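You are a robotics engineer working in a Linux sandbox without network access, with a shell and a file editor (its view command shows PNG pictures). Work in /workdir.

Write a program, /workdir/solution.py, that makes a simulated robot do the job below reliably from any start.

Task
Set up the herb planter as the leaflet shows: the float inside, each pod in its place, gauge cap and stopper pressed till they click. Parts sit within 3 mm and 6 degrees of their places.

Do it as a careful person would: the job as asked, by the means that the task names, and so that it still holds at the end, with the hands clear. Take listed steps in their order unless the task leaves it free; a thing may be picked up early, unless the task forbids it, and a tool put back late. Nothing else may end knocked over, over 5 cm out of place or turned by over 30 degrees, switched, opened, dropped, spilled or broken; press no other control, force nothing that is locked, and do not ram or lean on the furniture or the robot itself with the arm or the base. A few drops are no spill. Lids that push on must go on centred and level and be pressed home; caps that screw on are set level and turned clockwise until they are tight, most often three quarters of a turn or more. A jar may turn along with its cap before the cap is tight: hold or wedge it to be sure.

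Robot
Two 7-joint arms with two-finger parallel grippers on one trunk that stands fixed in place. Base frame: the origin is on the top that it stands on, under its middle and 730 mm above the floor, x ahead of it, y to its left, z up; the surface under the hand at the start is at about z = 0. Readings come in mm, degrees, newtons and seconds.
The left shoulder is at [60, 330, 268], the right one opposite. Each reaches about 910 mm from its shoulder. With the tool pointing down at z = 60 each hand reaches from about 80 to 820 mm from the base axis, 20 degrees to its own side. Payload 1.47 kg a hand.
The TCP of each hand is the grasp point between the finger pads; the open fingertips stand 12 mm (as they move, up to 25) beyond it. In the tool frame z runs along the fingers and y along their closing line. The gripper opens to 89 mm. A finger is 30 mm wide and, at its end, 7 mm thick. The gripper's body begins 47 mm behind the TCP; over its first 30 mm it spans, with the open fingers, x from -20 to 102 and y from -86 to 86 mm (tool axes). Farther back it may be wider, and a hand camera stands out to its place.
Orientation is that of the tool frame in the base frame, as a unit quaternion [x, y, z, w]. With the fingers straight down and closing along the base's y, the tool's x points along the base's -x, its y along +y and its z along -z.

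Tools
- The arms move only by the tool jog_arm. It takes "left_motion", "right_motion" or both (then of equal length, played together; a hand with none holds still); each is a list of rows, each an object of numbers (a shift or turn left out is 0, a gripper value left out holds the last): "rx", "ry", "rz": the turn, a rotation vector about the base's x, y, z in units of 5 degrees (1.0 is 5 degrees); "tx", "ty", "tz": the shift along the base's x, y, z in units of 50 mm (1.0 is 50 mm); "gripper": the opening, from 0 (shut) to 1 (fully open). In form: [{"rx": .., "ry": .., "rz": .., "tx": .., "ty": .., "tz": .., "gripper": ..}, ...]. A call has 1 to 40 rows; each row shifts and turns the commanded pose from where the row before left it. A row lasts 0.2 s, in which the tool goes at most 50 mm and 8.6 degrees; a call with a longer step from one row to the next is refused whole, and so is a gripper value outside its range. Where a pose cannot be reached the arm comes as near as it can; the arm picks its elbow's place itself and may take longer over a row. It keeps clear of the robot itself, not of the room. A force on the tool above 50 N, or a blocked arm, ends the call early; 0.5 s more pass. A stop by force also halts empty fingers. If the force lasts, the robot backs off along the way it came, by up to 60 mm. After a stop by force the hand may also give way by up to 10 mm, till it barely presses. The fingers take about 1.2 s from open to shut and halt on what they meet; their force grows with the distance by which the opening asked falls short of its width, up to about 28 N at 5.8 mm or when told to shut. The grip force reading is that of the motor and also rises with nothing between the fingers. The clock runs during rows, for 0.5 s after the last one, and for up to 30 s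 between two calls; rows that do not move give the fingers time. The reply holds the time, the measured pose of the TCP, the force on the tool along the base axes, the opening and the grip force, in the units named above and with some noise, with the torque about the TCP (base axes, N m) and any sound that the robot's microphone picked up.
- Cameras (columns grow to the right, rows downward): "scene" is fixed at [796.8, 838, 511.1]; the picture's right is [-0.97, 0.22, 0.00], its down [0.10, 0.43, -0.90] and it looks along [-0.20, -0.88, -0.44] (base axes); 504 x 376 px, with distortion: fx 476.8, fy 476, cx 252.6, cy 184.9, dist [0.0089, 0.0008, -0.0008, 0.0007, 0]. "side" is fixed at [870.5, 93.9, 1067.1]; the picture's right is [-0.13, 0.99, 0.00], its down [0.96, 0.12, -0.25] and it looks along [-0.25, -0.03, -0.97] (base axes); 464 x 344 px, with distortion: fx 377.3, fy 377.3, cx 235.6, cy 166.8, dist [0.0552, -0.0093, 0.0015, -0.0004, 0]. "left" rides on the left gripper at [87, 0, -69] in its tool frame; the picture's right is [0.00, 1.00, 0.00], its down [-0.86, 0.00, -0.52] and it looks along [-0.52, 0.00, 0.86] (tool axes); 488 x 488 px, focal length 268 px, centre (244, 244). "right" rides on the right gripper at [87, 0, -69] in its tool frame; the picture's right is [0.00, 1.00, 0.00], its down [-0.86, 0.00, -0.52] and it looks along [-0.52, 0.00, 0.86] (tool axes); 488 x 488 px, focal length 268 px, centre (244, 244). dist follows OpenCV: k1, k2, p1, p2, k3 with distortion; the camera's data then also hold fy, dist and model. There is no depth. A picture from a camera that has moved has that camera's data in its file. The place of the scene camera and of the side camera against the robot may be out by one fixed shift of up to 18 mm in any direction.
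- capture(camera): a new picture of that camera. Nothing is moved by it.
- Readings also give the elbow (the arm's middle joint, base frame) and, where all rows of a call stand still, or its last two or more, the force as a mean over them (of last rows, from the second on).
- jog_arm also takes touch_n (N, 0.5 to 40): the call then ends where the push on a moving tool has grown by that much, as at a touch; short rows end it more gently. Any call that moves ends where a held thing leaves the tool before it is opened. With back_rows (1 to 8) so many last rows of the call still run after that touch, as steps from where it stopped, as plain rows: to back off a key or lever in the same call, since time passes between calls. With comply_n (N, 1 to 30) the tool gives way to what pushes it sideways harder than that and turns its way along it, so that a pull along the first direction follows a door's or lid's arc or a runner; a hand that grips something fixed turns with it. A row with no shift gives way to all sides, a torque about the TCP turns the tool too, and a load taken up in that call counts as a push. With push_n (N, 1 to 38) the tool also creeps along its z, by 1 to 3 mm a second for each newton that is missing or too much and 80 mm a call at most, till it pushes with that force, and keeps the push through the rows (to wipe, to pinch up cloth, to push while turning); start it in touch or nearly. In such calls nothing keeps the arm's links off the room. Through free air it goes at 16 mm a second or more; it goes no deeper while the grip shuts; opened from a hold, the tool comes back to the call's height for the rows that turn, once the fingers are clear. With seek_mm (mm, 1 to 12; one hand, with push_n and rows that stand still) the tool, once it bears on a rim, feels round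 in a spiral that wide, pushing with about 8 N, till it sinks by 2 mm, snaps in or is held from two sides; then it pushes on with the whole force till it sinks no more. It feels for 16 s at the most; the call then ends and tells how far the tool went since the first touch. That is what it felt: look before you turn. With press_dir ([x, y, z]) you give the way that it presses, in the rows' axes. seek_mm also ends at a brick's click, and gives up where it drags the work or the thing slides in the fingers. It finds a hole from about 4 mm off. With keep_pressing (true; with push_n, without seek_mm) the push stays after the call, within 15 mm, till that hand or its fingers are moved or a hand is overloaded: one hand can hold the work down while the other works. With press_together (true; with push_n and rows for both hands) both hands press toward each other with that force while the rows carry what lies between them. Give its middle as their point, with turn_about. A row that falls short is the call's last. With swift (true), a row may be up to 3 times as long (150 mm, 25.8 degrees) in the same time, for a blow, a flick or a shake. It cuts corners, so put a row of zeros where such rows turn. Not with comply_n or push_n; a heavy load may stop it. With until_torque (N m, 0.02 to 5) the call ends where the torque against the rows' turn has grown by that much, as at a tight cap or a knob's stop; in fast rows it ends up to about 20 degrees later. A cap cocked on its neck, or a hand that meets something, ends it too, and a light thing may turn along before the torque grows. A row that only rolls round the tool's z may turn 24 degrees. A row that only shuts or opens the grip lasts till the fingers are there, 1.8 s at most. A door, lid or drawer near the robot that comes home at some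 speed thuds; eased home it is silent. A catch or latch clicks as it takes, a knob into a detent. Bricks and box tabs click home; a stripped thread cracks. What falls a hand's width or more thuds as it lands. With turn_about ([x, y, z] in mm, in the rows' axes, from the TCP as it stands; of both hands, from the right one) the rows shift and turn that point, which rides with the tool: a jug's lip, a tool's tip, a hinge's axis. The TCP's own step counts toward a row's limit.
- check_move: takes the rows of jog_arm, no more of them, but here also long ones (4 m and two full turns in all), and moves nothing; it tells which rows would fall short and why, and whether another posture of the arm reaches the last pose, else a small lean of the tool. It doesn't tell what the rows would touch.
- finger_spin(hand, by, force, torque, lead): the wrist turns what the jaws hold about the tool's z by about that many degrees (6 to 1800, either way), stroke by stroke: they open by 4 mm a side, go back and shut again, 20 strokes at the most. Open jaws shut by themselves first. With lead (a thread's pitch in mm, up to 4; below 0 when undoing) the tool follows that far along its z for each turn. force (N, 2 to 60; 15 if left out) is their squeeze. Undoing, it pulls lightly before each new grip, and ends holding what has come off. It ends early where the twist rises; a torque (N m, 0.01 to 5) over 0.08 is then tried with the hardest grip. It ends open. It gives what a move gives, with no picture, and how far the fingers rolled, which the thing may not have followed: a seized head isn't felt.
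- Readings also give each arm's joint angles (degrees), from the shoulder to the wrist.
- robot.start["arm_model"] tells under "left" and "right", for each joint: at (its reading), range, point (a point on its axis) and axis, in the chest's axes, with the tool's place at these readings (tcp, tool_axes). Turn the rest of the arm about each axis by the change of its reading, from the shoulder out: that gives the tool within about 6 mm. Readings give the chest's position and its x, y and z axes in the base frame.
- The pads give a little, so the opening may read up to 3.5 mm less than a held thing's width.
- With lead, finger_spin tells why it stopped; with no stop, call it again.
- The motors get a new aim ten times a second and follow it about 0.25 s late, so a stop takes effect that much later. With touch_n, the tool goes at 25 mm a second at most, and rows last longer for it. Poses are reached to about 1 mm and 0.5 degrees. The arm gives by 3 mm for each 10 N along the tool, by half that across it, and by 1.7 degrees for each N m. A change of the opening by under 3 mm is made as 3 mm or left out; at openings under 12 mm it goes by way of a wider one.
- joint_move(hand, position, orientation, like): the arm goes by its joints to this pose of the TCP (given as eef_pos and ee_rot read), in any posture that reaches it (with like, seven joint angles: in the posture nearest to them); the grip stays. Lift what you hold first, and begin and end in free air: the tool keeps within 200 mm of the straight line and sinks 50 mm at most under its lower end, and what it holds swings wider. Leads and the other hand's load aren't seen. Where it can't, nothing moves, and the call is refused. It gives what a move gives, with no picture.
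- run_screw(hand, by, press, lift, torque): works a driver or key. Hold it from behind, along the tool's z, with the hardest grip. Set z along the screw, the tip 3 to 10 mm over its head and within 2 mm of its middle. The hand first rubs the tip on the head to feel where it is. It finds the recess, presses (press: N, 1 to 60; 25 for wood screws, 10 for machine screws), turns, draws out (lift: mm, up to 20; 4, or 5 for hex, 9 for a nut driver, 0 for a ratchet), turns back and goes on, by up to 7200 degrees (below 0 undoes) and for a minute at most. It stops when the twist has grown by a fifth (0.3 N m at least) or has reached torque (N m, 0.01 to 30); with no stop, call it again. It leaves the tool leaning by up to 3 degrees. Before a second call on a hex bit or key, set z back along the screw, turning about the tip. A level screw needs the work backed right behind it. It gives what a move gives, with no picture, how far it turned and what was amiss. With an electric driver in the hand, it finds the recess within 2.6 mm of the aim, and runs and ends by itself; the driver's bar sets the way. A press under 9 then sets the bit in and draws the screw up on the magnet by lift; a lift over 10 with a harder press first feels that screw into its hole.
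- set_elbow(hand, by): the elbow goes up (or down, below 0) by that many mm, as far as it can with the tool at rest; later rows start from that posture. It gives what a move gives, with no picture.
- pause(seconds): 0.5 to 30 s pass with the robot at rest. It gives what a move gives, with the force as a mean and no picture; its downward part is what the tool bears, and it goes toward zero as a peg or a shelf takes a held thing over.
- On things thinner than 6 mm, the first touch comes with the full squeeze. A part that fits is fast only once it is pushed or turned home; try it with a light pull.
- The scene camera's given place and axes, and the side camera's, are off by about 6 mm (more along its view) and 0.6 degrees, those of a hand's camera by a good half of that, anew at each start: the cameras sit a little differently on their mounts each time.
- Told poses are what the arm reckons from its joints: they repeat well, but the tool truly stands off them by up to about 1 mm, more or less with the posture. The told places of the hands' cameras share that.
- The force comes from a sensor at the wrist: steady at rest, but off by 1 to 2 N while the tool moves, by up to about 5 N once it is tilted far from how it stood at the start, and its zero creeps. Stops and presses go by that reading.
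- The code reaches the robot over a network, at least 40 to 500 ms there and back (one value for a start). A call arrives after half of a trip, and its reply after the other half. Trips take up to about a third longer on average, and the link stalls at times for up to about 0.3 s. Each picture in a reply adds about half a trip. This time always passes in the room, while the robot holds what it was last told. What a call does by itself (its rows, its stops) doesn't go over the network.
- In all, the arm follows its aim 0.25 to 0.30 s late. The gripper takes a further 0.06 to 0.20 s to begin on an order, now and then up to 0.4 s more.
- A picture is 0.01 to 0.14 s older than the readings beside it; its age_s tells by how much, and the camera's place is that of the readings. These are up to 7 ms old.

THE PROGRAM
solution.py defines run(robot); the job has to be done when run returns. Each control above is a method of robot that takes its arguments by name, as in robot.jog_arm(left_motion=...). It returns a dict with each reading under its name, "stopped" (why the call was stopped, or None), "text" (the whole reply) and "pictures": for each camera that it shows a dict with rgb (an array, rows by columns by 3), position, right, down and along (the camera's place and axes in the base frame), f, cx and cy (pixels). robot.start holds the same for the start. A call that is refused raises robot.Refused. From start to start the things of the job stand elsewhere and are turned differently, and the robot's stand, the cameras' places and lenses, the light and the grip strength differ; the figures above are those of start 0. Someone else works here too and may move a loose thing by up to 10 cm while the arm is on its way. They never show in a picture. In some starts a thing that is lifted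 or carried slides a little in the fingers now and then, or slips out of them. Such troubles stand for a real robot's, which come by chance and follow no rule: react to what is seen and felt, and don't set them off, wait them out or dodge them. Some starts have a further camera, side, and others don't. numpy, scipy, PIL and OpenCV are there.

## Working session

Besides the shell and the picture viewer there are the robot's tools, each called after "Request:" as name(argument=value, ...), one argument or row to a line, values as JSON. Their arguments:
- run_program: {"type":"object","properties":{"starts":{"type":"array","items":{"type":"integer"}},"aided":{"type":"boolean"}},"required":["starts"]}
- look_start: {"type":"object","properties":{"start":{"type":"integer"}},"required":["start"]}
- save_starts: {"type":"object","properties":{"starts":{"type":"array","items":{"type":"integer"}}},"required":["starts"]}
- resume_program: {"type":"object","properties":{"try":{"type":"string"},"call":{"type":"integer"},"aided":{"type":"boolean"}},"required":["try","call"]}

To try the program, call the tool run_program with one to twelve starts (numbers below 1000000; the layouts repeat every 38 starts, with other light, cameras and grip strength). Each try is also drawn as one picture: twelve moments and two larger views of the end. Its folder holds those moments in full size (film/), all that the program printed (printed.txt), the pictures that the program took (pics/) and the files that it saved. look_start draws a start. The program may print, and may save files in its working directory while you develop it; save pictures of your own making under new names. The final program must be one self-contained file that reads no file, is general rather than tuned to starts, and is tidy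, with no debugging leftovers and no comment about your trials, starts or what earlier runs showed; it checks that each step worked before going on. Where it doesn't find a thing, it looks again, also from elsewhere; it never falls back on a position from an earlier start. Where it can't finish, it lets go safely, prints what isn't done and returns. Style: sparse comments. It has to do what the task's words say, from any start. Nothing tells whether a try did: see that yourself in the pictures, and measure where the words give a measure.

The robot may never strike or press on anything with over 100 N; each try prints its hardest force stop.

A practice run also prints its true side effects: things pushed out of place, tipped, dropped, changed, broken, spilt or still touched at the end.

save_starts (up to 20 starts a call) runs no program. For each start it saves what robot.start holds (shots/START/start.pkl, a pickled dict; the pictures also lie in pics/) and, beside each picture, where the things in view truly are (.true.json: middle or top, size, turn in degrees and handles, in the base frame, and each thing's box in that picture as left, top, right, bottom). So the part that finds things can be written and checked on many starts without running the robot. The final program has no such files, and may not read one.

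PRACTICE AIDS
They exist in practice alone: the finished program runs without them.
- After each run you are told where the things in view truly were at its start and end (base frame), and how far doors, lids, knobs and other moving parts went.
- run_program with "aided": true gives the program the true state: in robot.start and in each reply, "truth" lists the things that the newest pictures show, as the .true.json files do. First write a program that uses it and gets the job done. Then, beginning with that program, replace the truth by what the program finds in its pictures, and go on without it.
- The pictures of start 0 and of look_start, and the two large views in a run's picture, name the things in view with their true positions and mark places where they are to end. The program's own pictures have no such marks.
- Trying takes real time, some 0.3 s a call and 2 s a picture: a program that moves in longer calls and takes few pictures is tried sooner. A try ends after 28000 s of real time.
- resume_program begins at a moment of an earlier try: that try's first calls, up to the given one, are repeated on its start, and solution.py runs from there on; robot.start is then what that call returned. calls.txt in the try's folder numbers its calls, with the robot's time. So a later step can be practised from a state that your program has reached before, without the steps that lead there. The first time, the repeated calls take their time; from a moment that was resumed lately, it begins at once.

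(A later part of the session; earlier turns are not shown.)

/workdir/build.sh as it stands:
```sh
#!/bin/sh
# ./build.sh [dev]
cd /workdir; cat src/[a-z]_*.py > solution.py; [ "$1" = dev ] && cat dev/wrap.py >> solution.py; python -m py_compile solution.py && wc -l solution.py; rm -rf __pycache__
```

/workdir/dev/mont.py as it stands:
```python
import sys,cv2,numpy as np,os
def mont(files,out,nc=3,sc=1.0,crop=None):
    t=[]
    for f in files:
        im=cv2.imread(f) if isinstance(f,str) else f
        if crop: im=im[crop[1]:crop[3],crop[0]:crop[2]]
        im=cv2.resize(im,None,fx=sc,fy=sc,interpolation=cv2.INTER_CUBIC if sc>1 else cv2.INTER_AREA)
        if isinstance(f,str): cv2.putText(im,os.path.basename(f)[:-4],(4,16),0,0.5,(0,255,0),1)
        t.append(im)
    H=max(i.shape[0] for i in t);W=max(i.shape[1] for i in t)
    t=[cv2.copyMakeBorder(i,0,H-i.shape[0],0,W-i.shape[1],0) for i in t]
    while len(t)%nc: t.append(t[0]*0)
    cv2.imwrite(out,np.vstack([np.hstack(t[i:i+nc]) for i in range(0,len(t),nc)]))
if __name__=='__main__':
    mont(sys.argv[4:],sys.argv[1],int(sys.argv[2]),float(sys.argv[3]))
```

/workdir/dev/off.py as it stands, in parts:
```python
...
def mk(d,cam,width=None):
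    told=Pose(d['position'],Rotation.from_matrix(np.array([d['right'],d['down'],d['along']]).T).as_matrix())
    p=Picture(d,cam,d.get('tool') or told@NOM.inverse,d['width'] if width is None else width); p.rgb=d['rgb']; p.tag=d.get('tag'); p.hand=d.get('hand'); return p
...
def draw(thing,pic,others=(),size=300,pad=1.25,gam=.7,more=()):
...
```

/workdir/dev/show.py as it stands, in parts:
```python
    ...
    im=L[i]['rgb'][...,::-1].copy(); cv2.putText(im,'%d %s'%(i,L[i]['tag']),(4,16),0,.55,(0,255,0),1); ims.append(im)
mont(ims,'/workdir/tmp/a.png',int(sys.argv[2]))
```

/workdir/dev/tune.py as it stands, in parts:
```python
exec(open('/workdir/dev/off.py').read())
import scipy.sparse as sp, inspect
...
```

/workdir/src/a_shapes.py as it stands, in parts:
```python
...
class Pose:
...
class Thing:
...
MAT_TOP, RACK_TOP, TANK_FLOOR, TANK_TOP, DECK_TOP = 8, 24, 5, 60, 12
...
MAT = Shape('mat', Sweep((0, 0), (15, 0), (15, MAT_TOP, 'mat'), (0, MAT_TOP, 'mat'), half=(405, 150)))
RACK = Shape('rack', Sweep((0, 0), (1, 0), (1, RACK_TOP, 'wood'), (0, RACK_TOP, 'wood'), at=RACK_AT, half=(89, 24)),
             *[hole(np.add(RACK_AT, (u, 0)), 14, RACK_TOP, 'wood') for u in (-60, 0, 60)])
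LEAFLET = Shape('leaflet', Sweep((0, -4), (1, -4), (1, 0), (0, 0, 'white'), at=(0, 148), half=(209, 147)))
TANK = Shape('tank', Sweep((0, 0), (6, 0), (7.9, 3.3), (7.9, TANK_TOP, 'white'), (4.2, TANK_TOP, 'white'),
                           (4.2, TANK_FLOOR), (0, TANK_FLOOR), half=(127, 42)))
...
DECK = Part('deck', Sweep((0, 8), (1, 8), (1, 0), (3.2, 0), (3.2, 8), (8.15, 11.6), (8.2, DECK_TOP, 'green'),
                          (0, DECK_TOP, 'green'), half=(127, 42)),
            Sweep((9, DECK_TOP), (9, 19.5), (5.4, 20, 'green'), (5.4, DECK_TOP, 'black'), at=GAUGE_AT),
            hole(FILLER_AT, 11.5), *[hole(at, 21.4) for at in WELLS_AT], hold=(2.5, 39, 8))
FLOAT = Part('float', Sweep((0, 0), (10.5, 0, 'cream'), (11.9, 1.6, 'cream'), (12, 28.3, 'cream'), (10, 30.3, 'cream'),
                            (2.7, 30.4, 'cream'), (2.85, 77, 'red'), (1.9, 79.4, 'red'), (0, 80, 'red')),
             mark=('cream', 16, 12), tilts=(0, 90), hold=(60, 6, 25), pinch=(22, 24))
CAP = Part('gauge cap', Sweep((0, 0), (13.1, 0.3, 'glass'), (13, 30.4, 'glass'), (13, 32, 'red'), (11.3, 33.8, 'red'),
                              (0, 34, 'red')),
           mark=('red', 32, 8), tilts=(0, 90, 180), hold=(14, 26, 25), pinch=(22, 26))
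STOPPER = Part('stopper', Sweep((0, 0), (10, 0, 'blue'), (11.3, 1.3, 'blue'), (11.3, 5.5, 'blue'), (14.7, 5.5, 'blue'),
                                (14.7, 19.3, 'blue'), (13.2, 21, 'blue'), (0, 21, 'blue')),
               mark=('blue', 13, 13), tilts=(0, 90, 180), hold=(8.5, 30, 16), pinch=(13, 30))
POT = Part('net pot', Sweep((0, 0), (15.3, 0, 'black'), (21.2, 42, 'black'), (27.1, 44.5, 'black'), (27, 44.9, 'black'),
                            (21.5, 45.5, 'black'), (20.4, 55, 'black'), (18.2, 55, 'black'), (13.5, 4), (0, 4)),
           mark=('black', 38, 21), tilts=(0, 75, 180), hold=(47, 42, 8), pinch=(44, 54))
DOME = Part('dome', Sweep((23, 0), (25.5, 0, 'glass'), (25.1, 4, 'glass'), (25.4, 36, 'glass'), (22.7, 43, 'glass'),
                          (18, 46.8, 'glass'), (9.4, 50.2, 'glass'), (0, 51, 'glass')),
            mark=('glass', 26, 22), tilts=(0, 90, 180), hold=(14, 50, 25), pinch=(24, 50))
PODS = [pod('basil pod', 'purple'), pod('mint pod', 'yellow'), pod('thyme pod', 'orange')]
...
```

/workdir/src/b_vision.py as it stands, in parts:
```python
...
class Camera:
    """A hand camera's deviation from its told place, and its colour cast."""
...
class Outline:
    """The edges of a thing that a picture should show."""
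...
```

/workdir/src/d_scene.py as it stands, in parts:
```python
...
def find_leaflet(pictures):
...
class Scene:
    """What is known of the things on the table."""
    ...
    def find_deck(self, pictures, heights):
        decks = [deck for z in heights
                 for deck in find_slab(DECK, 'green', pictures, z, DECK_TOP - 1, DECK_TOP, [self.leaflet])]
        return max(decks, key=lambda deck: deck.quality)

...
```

Request:
run_program(
  starts=[18,5],
  aided=true,
)

```text
start 18: the program crashed; ended at 34 s after 30 calls; force stops 0; side effects: none; picture: runs/013_start18/film.png
truly, at the start (base frame, mm): level float middle [681.0, 97.0, 48.0], turned -65.0 degrees; green planter deck middle [645.0, -290.0, 18.0], turned 90.0 degrees; black net pot middle [528.0, -395.0, 36.0], turned -122.0 degrees; purple basil pod middle [441.0, 192.0, 47.0], turned 134.0 degrees; clear dome middle [552.0, 199.0, 34.0], turned 72.0 degrees; black net pot middle [488.0, -288.0, 36.0], turned -107.0 degrees; yellow mint pod middle [429.0, 269.0, 47.0], turned -66.0 degrees; clear dome middle [625.0, 265.0, 34.0], turned 90.0 degrees; black net pot middle [617.0, 67.0, 36.0], turned -78.0 degrees; orange thyme pod middle [581.0, -50.0, 47.0], turned -174.0 degrees; clear dome middle [585.0, 407.0, 31.0], turned 153.0 degrees; gauge cap middle [655.0, 4.0, 21.0], turned 171.0 degrees; blue filler stopper middle [690.0, 218.0, 19.0], turned -143.0 degrees; herb planter leaflet middle [234.0, -95.0, 133.0], turned 92.0 degrees; white planter tank middle [495.0, -25.0, 38.0], turned 90.0 degrees; brown potting mat middle [585.0, -25.0, 12.0], turned 90.0 degrees
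truly, at the end (base frame, mm): level float middle [681.0, 97.0, 48.0], turned -65.0 degrees; green planter deck middle [645.0, -290.0, 18.0], turned 90.0 degrees; black net pot middle [528.0, -395.0, 36.0], turned -122.0 degrees; purple basil pod middle [441.0, 192.0, 47.0], turned 134.0 degrees; clear dome middle [552.0, 199.0, 34.0], turned 72.0 degrees; black net pot middle [488.0, -288.0, 36.0], turned -107.0 degrees; yellow mint pod middle [429.0, 269.0, 47.0], turned -66.0 degrees; clear dome middle [625.0, 265.0, 34.0], turned 90.0 degrees; black net pot middle [617.0, 67.0, 36.0], turned -78.0 degrees; orange thyme pod middle [581.0, -50.0, 47.0], turned -174.0 degrees; clear dome middle [585.0, 407.0, 31.0], turned 153.0 degrees; gauge cap middle [655.0, 4.0, 21.0], turned 171.0 degrees; blue filler stopper middle [690.0, 218.0, 19.0], turned -143.0 degrees
Traceback (most recent call last):
  File "solution.py", line 1639, in run
    try: _run(robot)
         ~~~~^^^^^^^
  File "solution.py", line 1551, in run
    job.work()
    ~~~~~~~~^^
  File "solution.py", line 1541, in work
    if self.persist(self.get_bearings, scene_known, 3):
       ~~~~~~~~~~~~^^^^^^^^^^^^^^^^^^^^^^^^^^^^^^^^^^^
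  File "solution.py", line 1532, in persist
    act()
    ~~~^^
  File "solution.py", line 1588, in g
    try: r = f(self, *a, **k)
             ~^^^^^^^^^^^^^^^
  File "solution.py", line 1316, in get_bearings
    scene.leaflet, deck = find_leaflet(pictures), scene.find_deck(pictures, [MAT_TOP])
                                                  ~~~~~~~~~~~~~~~^^^^^^^^^^^^^^^^^^^^^
  File "solution.py", line 950, in find_deck
    for deck in find_slab(DECK, 'green', pictures, z, DECK_TOP - 1, DECK_TOP, [self.leaflet])]
                ~~~~~~~~~^^^^^^^^^^^^^^^^^^^^^^^^^^^^^^^^^^^^^^^^^^^^^^^^^^^^^^^^^^^^^^^^^^^^
  File "solution.py", line 748, in find_slab
    like = colour_at(pictures, colour, AREA + EZ * (foot + top), others)[0][::2, ::2].astype('f4')
           ~~~~~~~~~^^^^^^^^^^^^^^^^^^^^^^^^^^^^^^^^^^^^^^^^^^^^^^^^^^^^
  File "solution.py", line 418, in colour_at
    seen = picture.shows(X, others)
  File "solution.py", line 383, in shows
    if not other.shape.clear:
           ^^^^^^^^^^^
AttributeError: 'NoneType' object has no attribute 'shape'

start 5: the program crashed; ended at 41 s after 30 calls; force stops 0; side effects: none; picture: runs/013_start5/film.png
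truly, at the start (base frame, mm): level float middle [665.0, 29.0, 48.0], turned 25.0 degrees; green planter deck middle [645.0, -190.0, 18.0], turned 90.0 degrees; black net pot middle [527.0, -295.0, 36.0], turned -73.0 degrees; purple basil pod middle [544.0, 386.0, 47.0], turned 86.0 degrees; clear dome middle [634.0, 93.0, 34.0], turned 6.0 degrees; black net pot middle [550.0, -210.0, 36.0], turned 168.0 degrees; yellow mint pod middle [357.0, 169.0, 16.0], turned 119.0 degrees; clear dome middle [536.0, 303.0, 34.0], turned -100.0 degrees; black net pot middle [495.0, -129.0, 36.0], turned 90.0 degrees; orange thyme pod middle [604.0, 257.0, 47.0], turned 23.0 degrees; clear dome middle [604.0, 467.0, 34.0], turned -94.0 degrees; gauge cap middle [668.0, 177.0, 21.0], turned -112.0 degrees; blue filler stopper middle [730.0, 120.0, 19.0], turned 102.0 degrees; white planter tank middle [495.0, 75.0, 38.0], turned 90.0 degrees; herb planter leaflet middle [229.0, -22.0, 133.0], turned 103.0 degrees; brown potting mat middle [585.0, 75.0, 12.0], turned 90.0 degrees
truly, at the end (base frame, mm): level float middle [665.0, 29.0, 48.0], turned 25.0 degrees; green planter deck middle [645.0, -190.0, 18.0], turned 90.0 degrees; black net pot middle [527.0, -295.0, 36.0], turned -73.0 degrees; purple basil pod middle [544.0, 386.0, 47.0], turned 86.0 degrees; clear dome middle [634.0, 93.0, 34.0], turned 6.0 degrees; black net pot middle [550.0, -210.0, 36.0], turned 168.0 degrees; yellow mint pod middle [357.0, 169.0, 16.0], turned 119.0 degrees; clear dome middle [536.0, 303.0, 34.0], turned -100.0 degrees; black net pot middle [495.0, -129.0, 36.0], turned 90.0 degrees; orange thyme pod middle [604.0, 257.0, 47.0], turned 23.0 degrees; clear dome middle [604.0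, 467.0, 34.0], turned -94.0 degrees; gauge cap middle [668.0, 177.0, 21.0], turned -112.0 degrees; blue filler stopper middle [730.0, 120.0, 19.0], turned 102.0 degrees
Traceback (most recent call last):
  File "solution.py", line 1639, in run
    try: _run(robot)
         ~~~~^^^^^^^
  File "solution.py", line 1551, in run
    job.work()
    ~~~~~~~~^^
  File "solution.py", line 1541, in work
    if self.persist(self.get_bearings, scene_known, 3):
       ~~~~~~~~~~~~^^^^^^^^^^^^^^^^^^^^^^^^^^^^^^^^^^^
  File "solution.py", line 1532, in persist
    act()
    ~~~^^
  File "solution.py", line 1588, in g
    try: r = f(self, *a, **k)
             ~^^^^^^^^^^^^^^^
  File "solution.py", line 1316, in get_bearings
    scene.leaflet, deck = find_leaflet(pictures), scene.find_deck(pictures, [MAT_TOP])
                                                  ~~~~~~~~~~~~~~~^^^^^^^^^^^^^^^^^^^^^
  File "solution.py", line 950, in find_deck
    for deck in find_slab(DECK, 'green', pictures, z, DECK_TOP - 1, DECK_TOP, [self.leaflet])]
                ~~~~~~~~~^^^^^^^^^^^^^^^^^^^^^^^^^^^^^^^^^^^^^^^^^^^^^^^^^^^^^^^^^^^^^^^^^^^^
  File "solution.py", line 748, in find_slab
    like = colour_at(pictures, colour, AREA + EZ * (foot + top), others)[0][::2, ::2].astype('f4')
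           ~~~~~~~~~^^^^^^^^^^^^^^^^^^^^^^^^^^^^^^^^^^^^^^^^^^^^^^^^^^^^
  File "solution.py", line 418, in colour_at
    seen = picture.shows(X, others)
  File "solution.py", line 383, in shows
    if not other.shape.clear:
           ^^^^^^^^^^^
AttributeError: 'NoneType' object has no attribute 'shape'
```

```bash
cd /workdir && python - <<'E'
f='src/f_job.py'; s=open(f).read()
s=s.replace("        scene.leaflet, deck = find_leaflet(pictures), scene.find_deck(pictures, [MAT_TOP])\n","        scene.leaflet = find_leaflet(pictures)\n        deck = scene.find_deck(pictures, [MAT_TOP])\n")
open(f,'w').write(s)
E
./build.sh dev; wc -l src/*
```

```text
1642 solution.py
  297 src/a_shapes.py
  255 src/b_vision.py
  176 src/c_arms.py
  265 src/d_scene.py
  251 src/e_plan.py
  310 src/f_job.py
 1554 total
```

Request:
run_program(
  starts=[18],
  aided=true,
)

```text
start 18: the program ran to its end; ended at 1218 s after 796 calls; force stops 0; side effects: none; picture: runs/014_start18/film.png
truly, at the start (base frame, mm): level float middle [681.0, 97.0, 48.0], turned -65.0 degrees; green planter deck middle [645.0, -290.0, 18.0], turned 90.0 degrees; black net pot middle [528.0, -395.0, 36.0], turned -122.0 degrees; purple basil pod middle [441.0, 192.0, 47.0], turned 134.0 degrees; clear dome middle [552.0, 199.0, 34.0], turned 72.0 degrees; black net pot middle [488.0, -288.0, 36.0], turned -107.0 degrees; yellow mint pod middle [429.0, 269.0, 47.0], turned -66.0 degrees; clear dome middle [625.0, 265.0, 34.0], turned 90.0 degrees; black net pot middle [617.0, 67.0, 36.0], turned -78.0 degrees; orange thyme pod middle [581.0, -50.0, 47.0], turned -174.0 degrees; clear dome middle [585.0, 407.0, 31.0], turned 153.0 degrees; gauge cap middle [655.0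, 4.0, 21.0], turned 171.0 degrees; blue filler stopper middle [690.0, 218.0, 19.0], turned -143.0 degrees; herb planter leaflet middle [234.0, -95.0, 133.0], turned 92.0 degrees; white planter tank middle [495.0, -25.0, 38.0], turned 90.0 degrees; brown potting mat middle [585.0, -25.0, 12.0], turned 90.0 degrees
truly, at the end (base frame, mm): level float middle [458.0, -129.0, 53.0], turned -100.0 degrees; green planter deck middle [486.0, -22.0, 70.0], turned 86.0 degrees; black net pot middle [487.0, -3.0, 58.0], turned -15.0 degrees; purple basil pod middle [441.0, 192.0, 47.0], turned 134.0 degrees; clear dome middle [552.0, 199.0, 34.0], turned 72.0 degrees; black net pot middle [580.0, -406.0, 36.0], turned 168.0 degrees; yellow mint pod middle [429.0, 269.0, 47.0], turned -66.0 degrees; clear dome middle [625.0, 265.0, 34.0], turned 90.0 degrees; black net pot middle [484.0, -74.0, 58.0], turned -92.0 degrees; orange thyme pod middle [581.0, -50.0, 47.0], turned -174.0 degrees; clear dome middle [585.0, 407.0, 31.0], turned 153.0 degrees; gauge cap middle [457.0, -128.0, 89.0], turned 74.0 degrees; blue filler stopper middle [499.0, -131.0, 77.0], turned -131.0 degrees; herb planter leaflet middle [234.0, -95.0, 133.0], turned 92.0 degrees
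setback: the planter is not where it was
setback: the right arm stopped: stopped in row 4 (right hand): the held thing left the tool; the commanded pose is now the measured one
setback: the net pot has slid too far in the fingers
setback: the right arm stopped: stopped in row 9 (right hand): the held thing left the tool; the commanded pose is now the measured one
setback: the net pot has slid too far in the fingers
setback: the planter is not where it was
setback: the planter is not where it was
setback: the planter is not where it was
setback: the planter is not where it was
Not done: net pot, net pot, basil pod, mint pod, thyme pod, dome, dome, dome
```

```bash
cd /workdir && grep -v '^       ' runs/014_start18/trace.txt | cut -c1-190 | head -175
```

```text
  51     planter q0.87 d [0.1 0.6 0. ] 0.02 err[-0.4  0.   0.
  51 bearings [(array([-0. , -0.6,  2.2]), array([ 0.3,  0.1, -0.2])), (array([-1.8, -0.4, -7. ]), array([ 0. ,  0.2, -0.1]))] 
  51 == step 0 float t=70 real 89 cpu 43
  55 take float@[680.8  96.6  48. ] t0 q0.72 err[-0.2 -0.4 -0. ] left lean 0->0 twist -39->-42 gap 20 
  65     held w6.0 [0.8 0.3 0.5] q [ 21.  45.  -0.  71.  -0.  64. -39.]
  67     load q0.32 d [ 0.  -0.2  0.2] turn [ 0.  0. -0.] err[-0.7 -0.7 -0.8]
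  67     planter q0.64 d [ 0.4 -0.9  0. ] -0.11 err[ 0.1 -0.9  0.
  69     load q0.33 d [ 0.  -0.2 -0.6] turn [ 0.  0. -0.] err[-1.1 -0.7  0.1]
  69     planter q0.59 d [-0.1  0.1  0. ] -0.04 err[-0.  -0.8  0.
  71     jog_arm {'touch_n': 4} [ 472.2 -134.    97.1] F [-0.5  0.4  0.5] w6.0 stopped in row 9 (left hand): the force on the tool changed by as much as was asked; the commanded pose now li 
  71     let go [-0.1 -0.7  0.2] tilt 0.2
  80     planter q0.77 d [-0.1  1.7 -0. ] 0.19 err[-0.2  0.9  0.
  80     confirm q0.55 [-0.1 -1.9 -0. ] tilt 0.0 err[-0.2  1.9  0. ]
  80     confirm q0.57 [-0.2 -1.7 -1.1] tilt 0.2 err[-0.2  1.9  0. ]
  80 == step 1 deck t=148 real 143 cpu 46
  84     planter q0.86 d [-0.1 -0.7 -0. ] -0.00 err[-0.2  0.2 -0.
  88 take deck@[ 644.5 -289.4   18. ] t0 q0.79 err[-0.5  0.6 -0. ] right lean 0->0 twist -2->-34 gap 20 
  98     held w37.5 [-0.9  0.  -0.5] q [ 12.  35. -11. 100.   9.  46.  -3.]
 100     load q0.50 d [ 0.2 -0.1  0.7] turn [ 0.  -0.1  0. ] err[-0.4  0.4  0.1]
 100     planter q0.78 d [ 0.1  0.3 -0. ] -0.01 err[-0.1  0.5 -0.
 102     load q0.56 d [ 0.1 -0.1 -0.4] turn [0. 0. 0.] err[-1.4  0.  -0.6]
 102     planter q0.71 d [-0.4  0.1 -0. ] -0.03 err[-0.5  0.6 -0.
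 104     jog_arm {'touch_n': 4} [494.8 -41.6  85.4] F [-0.3 -0.3 -0.3] w37.5 stopped in row 17 (right hand): the force on the tool changed by as much as was asked; the commanded pose now  
 104     let go [-0.2 -0.  -0.1] tilt 0.1
 118     confirm q0.63 [ 0.9  0.3 -0. ] tilt 0.0 err[-1.5  0.6 -0. ]
 118     confirm q0.65 [ 0.8  0.2 -0.3] tilt 0.2 err[-1.5  0.6 -0. ]
 118     planter q0.63 d [ 0.9  0.3 -0. ] 0.04 err[-0.6  0.9 -0.
 118 == step 2 gauge cap t=206 real 194 cpu 49
 125 take gauge cap@[653.6   1.2  20.7] t90 q0.53 err[-0.4 -0.8 -0.3] left lean 8->0 twist -10->-29 gap 17 to [577.8 307.1  20.7] t90
 135     held w25.5 [0.3 0.2 0.5] q [ 26.  54.  -0.  65.   9.  63. -17.]
 137     load q0.35 d [ 0.   0.1 -0.2] turn [-0. -0.  0.] err[ 0.5 -0.6  0.4]
 139     jog_arm {'touch_n': 4} [574.  309.8  37.9] F [-0.3  0.1  0.7] w25.5 stopped in row 13 (left hand): the force on the tool changed by as much as was asked; the commanded pose now l 
 139     let go [592.8 298.   21.1] tilt 89.9
 142 == step 2 gauge cap t=249 real 231 cpu 52
 149 take gauge cap@[579.2 309.   20.7] t90 q0.57 err[ 0.2  0.  -0.3] left lean 0->0 twist -29->-29 gap 20 to [577.8 307.1  20.7] t90
 159     held w25.2 [ 0.6 -0.3  0.1] q [ 10.  24.  -9. 118.   6.  39. -34.]
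 161     load q0.37 d [-0.   0.1  0.1] turn [-0. -0.  0.] err[-0.5 -0.1 -0.2]
 163     jog_arm {'touch_n': 4} [573.2 309.4  34.4] F [-0.4 -0.2  0.9] w25.2 stopped in row 14 (left hand): the force on the tool changed by as much as was asked; the commanded pose now l 
 163     let go [592.3 297.6  20.2] tilt 89.6
 166 == step 2 gauge cap t=285 real 265 cpu 55
 173 take gauge cap@[578.7 307.1  20.7] t90 q0.55 err[-0.3  0.1 -0.3] left lean 45->45 twist -30->88 gap 7 to [685. 360.  25.] t0
 183     held w25.5 [-0.3  0.2 -0.2] q [   9.   17.  -11.  134.  113.   29. -140.]
 187     load q0.43 d [-1.7 -0.   1.7] turn [ 0.  -8.7 -0. ] err[ 0.3  0.7 -1.2]
 189     jog_arm {'touch_n': 4} [683.9 376.8  41. ] F [0.1 0.1 1.5] w25.5 stopped in row 14 (left hand): the force on the tool changed by as much as was asked; the commanded pose now l 
 189     let go [685.  360.    8.7] tilt 0.1
 192 == step 2 gauge cap t=331 real 313 cpu 57
 199 take gauge cap@[685.4 361.4  25. ] t0 q0.32 err[-0.6 -0.6 -0. ] left lean 0->0 twist -30->18 gap 20 
 209     held w25.5 [ 0.5  0.2 -0.1] q [ 10.  42. -17.  86.  14.  54. -39.]
 211     load q0.53 d [0.  0.  0.3] turn [-0. -0. -0.] err[-0.9 -0.6 -0.6]
 211     planter q0.67 d [ 0.2 -0.7  0. ] 0.08 err[-0.5  0.2 -0.
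 213     load q0.50 d [0.  0.1 0.1] turn [-0.  0. -0.] err[-0.6 -0.6  0. ]
 213     planter q0.66 d [ 0.1 -0.2  0. ] 0.05 err[-0.4  0.  -0.
 215     jog_arm {'touch_n': 4} [ 473.1 -132.9  111.2] F [-0.8  0.3  1.1] w25.5 stopped in row 14 (left hand): the force on the tool changed by as much as was asked; the commanded pose now l
 215     let go [-0.4 -0.3  1. ] tilt 0.3
 224     planter q0.58 d [-0.1  1.3 -0. ] -0.05 err[-0.5  1.3 -0.
 224     confirm q0.54 [ 0.2 -0.7  0. ] tilt 0.0 err[-0.4  1.3 -1. ]
 224     confirm q0.56 [ 0.3 -0.7  0.6] tilt 0.7 err[-0.4  1.3 -1. ]
 229     jog_arm {'touch_n': 3} [ 474.6 -131.4  131.1] F [-0.2 -0.2  0.8] w0.0 stopped in row 8 (right hand): the force on the tool changed by as much as was asked; the commanded pose now l 
 230     jog_arm {'push_n': 14} [ 474.1 -131.5  129.6] F [-0.7 -0.2 15.3] w0.0 None snap
 231     pressed True
 231 == step 3 stopper t=393 real 372 cpu 60
 239 take stopper@[690.3 217.1  18.5] t0 q0.66 err[ 0.3 -0.9 -0.5] left lean 0->0 twist 10->35 gap 20 
 249     held w29.7 [-0.1 -0.4 -0.7] q [14. 45. -5. 81.  4. 54.  8.]
 251     load q0.53 d [-0.   0.1  0.5] turn [-0.  0.  0.] err[-0.6  0.1 -0.8]
 251     planter q0.66 d [-0.3 -1.7  0. ] 0.27 err[ 0.3 -0.3 -0.
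 253     load q0.46 d [ 0.   0.1 -0.3] turn [-0. -0.  0.] err[ 0.  -0.2  0.5]
 253     planter q0.51 d [-1.   0.7  0. ] 0.66 err[-0.7  0.4 -0.
 255     jog_arm {'touch_n': 4} [ 516.5 -132.8  101.8] F [-0.8  0.3  0.9] w29.7 stopped in row 6 (left hand): the force on the tool changed by as much as was asked; the commanded pose now li
 256     jog_arm {'push_n': 8, 'seek_mm': 3} [ 506.  -129.    98.8] F [ 2.5 -2.6  6.9] w29.7 None 
 256     let go [-10.    3.3   1.1] tilt 0.7
 267     planter q0.26 d [-4.3  4.8 -0. ] -1.06 err[-0.   0.1 -0.
 267 SETBACK the planter is not where it was
 267 recover
 295     planter q0.63 d [-5.2  4.2  0. ] -2.27 err[-0.9 -0.5 -0.
 295 stock 
 295 == step 3 stopper t=491 real 486 cpu 68
 299 take stopper@[ 506.7 -127.9   77. ] t0 q0.67 err[-0.3  1.1 -1. ] right lean 0->0 twist -39->-11 gap 7 
 309     held w29.7 [-0.3  0.3 -0.1] q [ 22.  14.   2. 118.   1.  51.  38.]
 311     load q0.59 d [-0.  -0.1  1.2] turn [-0.  0.  0.] err[-1.2 -0.5 -1.1]
 311     planter q0.67 d [0.5 1.1 0. ] 0.46 err[-0.4  0.6 -0.
 313     load q0.50 d [ 0.  -0.  -0.4] turn [-0.  0.  0.] err[-0.7 -0.1 -1.3]
 313     planter q0.55 d [-0.3 -0.3  0. ] 0.14 err[-0.7  0.3 -0.
 315     jog_arm {'touch_n': 4} [ 508.7 -126.8  103.8] F [-0.5 -0.3  0.3] w29.7 stopped in row 5 (right hand): the force on the tool changed by as much as was asked; the commanded pose now l
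 316     jog_arm {'push_n': 8, 'seek_mm': 3} [ 497.1 -130.9   99.2] F [2.4 1.4 8.5] w29.7 None 
 316     let go [-10.9  -3.7   0.3] tilt 1.0
 326     planter q0.49 d [-3.4 -1.4 -0. ] -3.23 err[-0.1  0.9 -0.
 326     confirm q0.68 [-0.8 -0.6  0. ] tilt 0.0 err[ 0.4  0.8 -1.5]
 326     confirm q0.73 [-0.6 -0.5  0.9] tilt 0.4 err[ 0.4  0.8 -1.5]
 331     jog_arm {'touch_n': 3} [ 498.1 -130.   111.9] F [-0.5 -0.1  0.3] w0.0 stopped in row 7 (right hand): the force on the tool changed by as much as was asked; the commanded pose now l 
 332     jog_arm {'push_n': 14} [ 498.6 -130.   111.5] F [-1.6 -0.5 15.1] w0.0 None 
 333     jog_arm {'push_n': 22} [ 498.1 -129.9  110.5] F [-1.8 -0.5 23.8] w0.0 None snap
 334     pressed True
 334 == step 4 net pot t=566 real 582 cpu 71
 340 take net pot@[616.5  66.3  35.5] t0 q0.60 err[-0.5 -0.7 -0.5] left lean 0->0 twist -35->-30 gap 20 
 350     held w42.0 [0.1 0.1 0.4] q [ 24.  36.   1.  89.  -1.  55. -34.]
 352     load q0.60 d [ 0.4 -0.  -0.5] turn [-0.  -0.9 -0. ] err[-0.2 -0.7  1.1]
 352     planter q0.58 d [ 0.1 -1.9  0. ] -0.03 err[-0.1 -1.  -0.
 354     load q0.43 d [-0.  -0.1 -0.2] turn [-0.  0. -0.] err[-0.6 -1.4  0.7]
 354     planter q0.61 d [-0.1 -0.   0. ] -0.02 err[-0.1 -1.  -0.
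 356     jog_arm {'touch_n': 4} [482.9 -74.  100.5] F [-0.7  0.2  1.7] w42.0 stopped in row 24 (left hand): the force on the tool changed by as much as was asked; the commanded pose now l 
 356     let go [ 1.6 -0.6  0.9] tilt 0.4
 367     planter q0.61 d [ 0.1  2.1 -0. ] 0.06 err[-0.   1.2 -0.
 367     confirm q0.72 [ 0.7 -1.  -0. ] tilt 0.0 err[-1.6  1.3 -0.5]
 367     confirm q0.76 [ 0.5 -1.  -0.7] tilt 0.7 err[-1.6  1.3 -0.5]
 367 == step 5 net pot t=620 real 629 cpu 73
 371 take net pot@[ 527.7 -394.4   35.5] t0 q0.67 err[-0.3  0.6 -0.5] right lean 0->0 twist 53->14 gap 20 
 381     held w42.0 [ 1.1  0.1 -0.1] q [  8.  12. -16. 127.   4.  42. -56.]
 382     jog_arm {} [ 527.  -395.1  166.9] F [-0.2 -0.3 -0.2] w31.2 stopped in row 4 (right hand): the held thing left the tool; the commanded pose is now the measured one 
 382 SETBACK the right arm stopped: stopped in row 4 (right hand): the held thing left the tool; the commanded pose is now the measured one
 382 recover
 382     let go [  40.5 -391.6   67.1] tilt 0.3
 415     planter q0.61 d [-0.2 -1.3 -0. ] -0.02 err[-0.2 -0.2 -0.
 415 stock 
 415 == step 5 net pot t=674 real 676 cpu 82
 419 take net pot@[ 527.7 -394.7   35.5] t0 q0.69 err[-0.3  0.3 -0.5] right lean 0->0 twist 38->19 gap 20 
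 429     held w42.9 [ 0.3  0.3 -0.8] q [ 12.  12. -21. 127.   7.  42. -43.]
 431     load q0.52 d [ 0.  -0.1  0.9] turn [-0.  0. -0.] err[-0.6  0.9 -0.8]
 431     planter q0.68 d [ 0.3  0.8 -0. ] -0.02 err[ 0.1  0.6 -0.
 433     load q0.42 d [-19.1  -0.    3.9] turn [ -0.  -18.3  -0. ] err[-6.5 -8.7 -5.5]
 433     planter q0.68 d [-0.2 -0.3 -0. ] 0.03 err[-0.   0.3 -0.
 435     jog_arm {'touch_n': 4} [484.5  -7.6 138.8] F [-0.2 -0.2 -0.2] w42.9 stopped in row 9 (right hand): the force on the tool changed by as much as was asked; the commanded pose now l 
 436     jog_arm {'push_n': 8, 'seek_mm': 3} [479.1 -15.3 135.1] F [-0.5 -0.2 -0.1] w42.9 stopped in row 8 (right hand): it sank and bears again, or is held from two sides; the commanded pos
 436     let go [-3.7 -5.5 29.2] tilt 1.6
 446     planter q0.61 d [ 0.7  0.5 -0. ] 0.19 err[ 0.6  0.8 -0.
 446     confirm q0.05 [-0.5 -0.2 -0. ] tilt 0.0 err[  5.8   5.8 -27.5]
 446     confirm q0.28 [-4.6 -1.6 -4.9] tilt 4.4 err[  5.8   5.8 -27.5]
 446 NOT SEATED
 446 == step 5 net pot t=728 real 727 cpu 85
 450 take net pot@[ 487.5 -287.6   35.5] t0 q0.68 err[-0.5  0.4 -0.5] right lean 0->0 twist 39->14 gap 20 
 460     held w42.9 [ 0.9  0.6 -0.3] q [ 18.   5. -12. 136.   2.  39. -41.]
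 462     load q0.36 d [ 0.  -0.1 -0. ] turn [-0.  0. -0.] err[ 0.5 -0.3 -0.5]
 462     planter q0.66 d [ 0.3  0.1 -0. ] -0.12 err[ 0.9  0.9 -0.
 462 SETBACK the net pot has slid too far in the fingers
 462 recover
 464     load q0.66 d [-0.  -0.2 -0.8] turn [-0. -0.  0.] err[0.6 0.1 0.8]
 466     jog_arm {'touch_n': 4} [ 579.6 -405.4   77.4] F [-0.3 -0.2  0. ] w42.0 stopped in row 14 (right hand): the force on the tool changed by as much as was asked; the commanded pose now 
 466     let go [ 580.5 -405.5    8.6] tilt 0.2
 498     GONE net pot@[472.9  -5.   99.8] t18 q0.21 err[-9.1  4.  14.8]
 498     NEW net pot@[481.4  -7.2  91.1] t68 q0.32 err[-0.6  1.8  6.1]
 498     planter q0.61 d [-0.8 -0.5  0. ] 0.03 err[ 0.   0.4 -0.
 498 stock 
 498 == step 5 net pot t=795 real 789 cpu 93
 502 take net pot@[ 579.8 -405.2   35.5] t0 q0.68 err[-0.2  0.8 -0.5] right lean 0->0 twist 60->19 gap 20 
 512     held w42.9 [ 0.4 -0.1  0.2] q [  9.  21. -18. 114.   9.  46. -66.]
 513     jog_arm {} [ 554.9 -298.2  207.8] F [-0.2 -0.4 -0.2] w18.9 stopped in row 9 (right hand): the held thing left the tool; the commanded pose is now the measured one thud
 513 SETBACK the right arm stopped: stopped in row 9 (right hand): the held thing left the tool; the commanded pose is now the measured one
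 513 recover
 513     let go [  68.2 -294.6  107.8] tilt 0.2
 544     planter q0.61 d [-0.1  0.   0. ] 0.03 err[-0.   0.5  0.
 544 stock 
 544 == step 5 net pot t=853 real 839 cpu 100
 548 take net pot@[ 568.8 -350.8   35.5] t0 q0.65 err[-0.2  1.2 -0.5] right lean 0->0 twist -28->19 gap 20 
 558     held w42.3 [ 0.6  0.5 -0.5] q [ 11.  18. -14. 118.   6.  44.  23.]
 560     load q0.38 d [ 0.  -0.1  1. ] turn [-0.  0.  0.] err[-0.7 -0.4 -0.5]
 560     planter q0.66 d [ 0.3  0.5 -0. ] -0.23 err[0.3 1.  0.
 560 SETBACK the net pot has slid too far in the fingers
 560 recover
 562     load q0.69 d [-0.1 -0.2 -1.1] turn [-0. -0.  0.] err[-0.   0.1  0.1]
 564     jog_arm {'touch_n': 4} [ 580.9 -405.1   77.9] F [ 0.  -0.2  0.1] w42.3 stopped in row 14 (right hand): the force on the tool changed by as much as was asked; the commanded pose now 
 564     let go [ 581.  -405.6    8.6] tilt 0.1
 596     planter q0.58 d [-0.5 -0.8 -0. ] 0.13 err[-0.2  0.2 
 596 stock 
 596 == step 5 net pot t=931 real 905 cpu 105
 600 take net pot@[ 580.9 -405.3   35.5] t0 q0.61 err[-0.1  0.7 -0.5] right lean 0->0 twist -15->14 gap 20 
 610     held w42.9 [-0.3  0.2 -0.1] q [ 14.  22. -23. 114.  12.  46.   7.]
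 612     load q0.42 d [ 0.  -0.   0.5] turn [-0.  0. -0.] err[-1.  -0.4 -1.3]
 612     planter q0.44 d [ 0.9  0.6 -0. ] -0.77 err[0.8 0.8
 612 SETBACK the planter is not where it was
 612 recover
 614     load q0.65 d [-0.  -0.1 -0.1] turn [-0. -0. -0.] err[-0.2  0.1 -0.8]
 616     jog_arm {'touch_n': 4} [ 581.1 -403.9   78. ] F [-0.2 -0.3  0.3] w42.3 stopped in row 14 (right hand): the force on the tool changed by as much as was asked; the commanded pose now 
 616     let go [ 581.  -404.2    7.8] tilt 0.0
 648     planter q0.55 d [ 0. -0. -0.] 0.09 err[-0.1  0.2 
 648 stock 
 648 == step 5 net pot t=1000 real 966 cpu 110
```

View /workdir/runs/014_start18/film.png

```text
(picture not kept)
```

```bash
cd /workdir && cat >> dev/off.py <<'E'
ALLSH={s.name:s for s in (MAT,RACK,LEAFLET,TANK,DECK,FLOAT,CAP,STOPPER,POT,DOME,*PODS)}
class Run:
    def __init__(s,run):
        s.dir=glob.glob(f'/workdir/runs/*{run}')[-1] if not os.path.isdir(f'/workdir/runs/{run}') else f'/workdir/runs/{run}'
        s.M={m['n']:m for m in pickle.load(open(s.dir+'/meta.pkl','rb'))}; s.cams={}
    def pic(s,n,cam=None):
        m=s.M[n]; f=s.dir+'/pics/%03d_%s'%(n,m['hand']); d=json.load(open(f+'.json')); d['rgb']=cv2.imread(f+'.png')[...,::-1].copy(); d.update(tool=Pose(*m['tool']),width=m['width'],tag=m['tag'],hand=m['hand'])
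        if cam is None:
            l=[x for x in s.M.values() if x['hand']==m['hand']][-1]; cam=s.cams.get(m['hand'])
            if cam is None: cam=s.cams[m['hand']]=Camera(); cam.mount=Pose(*l['mount']); cam.cast=l['cast']
        p=mk(d,cam); p.n=n; p.truth=m['truth']; return p
    def scene(s,n):
        sc=Scene(); k=0
        for name,p,R,q,kind in s.M[n]['scene']:
            t=Thing(ALLSH[name],Pose(p,R),q)
            if name in('mat','rack','leaflet','tank'): setattr(sc,name,t)
            elif kind=='loose': sc.loose.append(t)
            else: sc.fitted[k]=t; k+=1
        return sc
    def load(s,n):
        l=s.M[n]['load']; return l and Thing(ALLSH[l[0]],Pose(*s.M[n]['tool'])@Pose(l[1],l[2]))
E
cat > dev/see.py <<'E'
# python dev/see.py RUN ncols n... [-l: crop on the load] [-o: overlay the scene]
exec(open('/workdir/dev/off.py').read())
A=[a for a in sys.argv[1:] if a[0]!='-']; r=Run(A[0]); I=[]
for n in map(int,A[2:]):
    n=min(r.M,key=lambda k:abs(k-n)); p=r.pic(n); ld=r.load(n)
    if '-l' in sys.argv and ld: im=draw(ld,p,size=320,pad=1.6)
    else:
        im=(255*(p.rgb[...,::-1]/255)**.8).astype('u1').copy()
        if '-o' in sys.argv:
            T=r.scene(n).things+[ld]*bool(ld)
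            for t in T:
                if t.shape not in (LEAFLET,RACK):
                    for uv in Outline(t,p,[o for o in T if o is not t]).uv: cv2.circle(im,tuple(int(x*16) for x in uv),10,(0,255,0),-1,cv2.LINE_AA,4)
    cv2.putText(im,'%d %s'%(n,p.tag),(4,30),0,.55,(0,0,255),1); I.append(im)
mont(I,'/workdir/tmp/a.png',int(A[1]))
E
python dev/see.py 014_start18 4 352 354 431 433 462 464 560 612 -l; python -c "
import pickle; print(pickle.load(open('/workdir/tmp/mounts.pkl','rb'))[18])"; sed -n 378,384p runs/014_start18/calls.txt; sed -n 508,514p runs/014_start18/calls.txt
```

```text
{'left': (array([-0.7246301 , -0.30568134,  2.35908198]), array([[ 0.99997762,  0.00578876,  0.00335457],
       [-0.00576511,  0.99995877, -0.00701647],
       [-0.00339504,  0.00699697,  0.99996976]])), 'right': (array([-1.65551515, -0.0949956 , -6.78186773]), array([[ 0.99999174,  0.00273052,  0.00301225],
       [-0.00272361,  0.99999365, -0.0022975 ],
       [-0.0030185 ,  0.00228928,  0.99999282]]))}
378 635.0 s jog_arm
379 636.9 s jog_arm
380 637.7 s jog_arm
381 639.3 s jog_arm
382 640.4 s jog_arm
383 641.8 s jog_arm
384 642.6 s jog_arm
508 813.6 s jog_arm
509 815.2 s jog_arm
510 817.2 s jog_arm
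511 818.0 s jog_arm
512 819.5 s jog_arm
513 821.9 s jog_arm
514 823.5 s jog_armTraceback (most recent call last):
  File "/workdir/dev/see.py", line 5, in <module>
    n=min(r.M,key=lambda k:abs(k-n)); p=r.pic(n); ld=r.load(n)
                                        ~~~~~^^^
  File "<string>", line 44, in pic
FileNotFoundError: [Errno 2] No such file or directory: '/workdir/runs/014_start18/pics/352_left.json'
```

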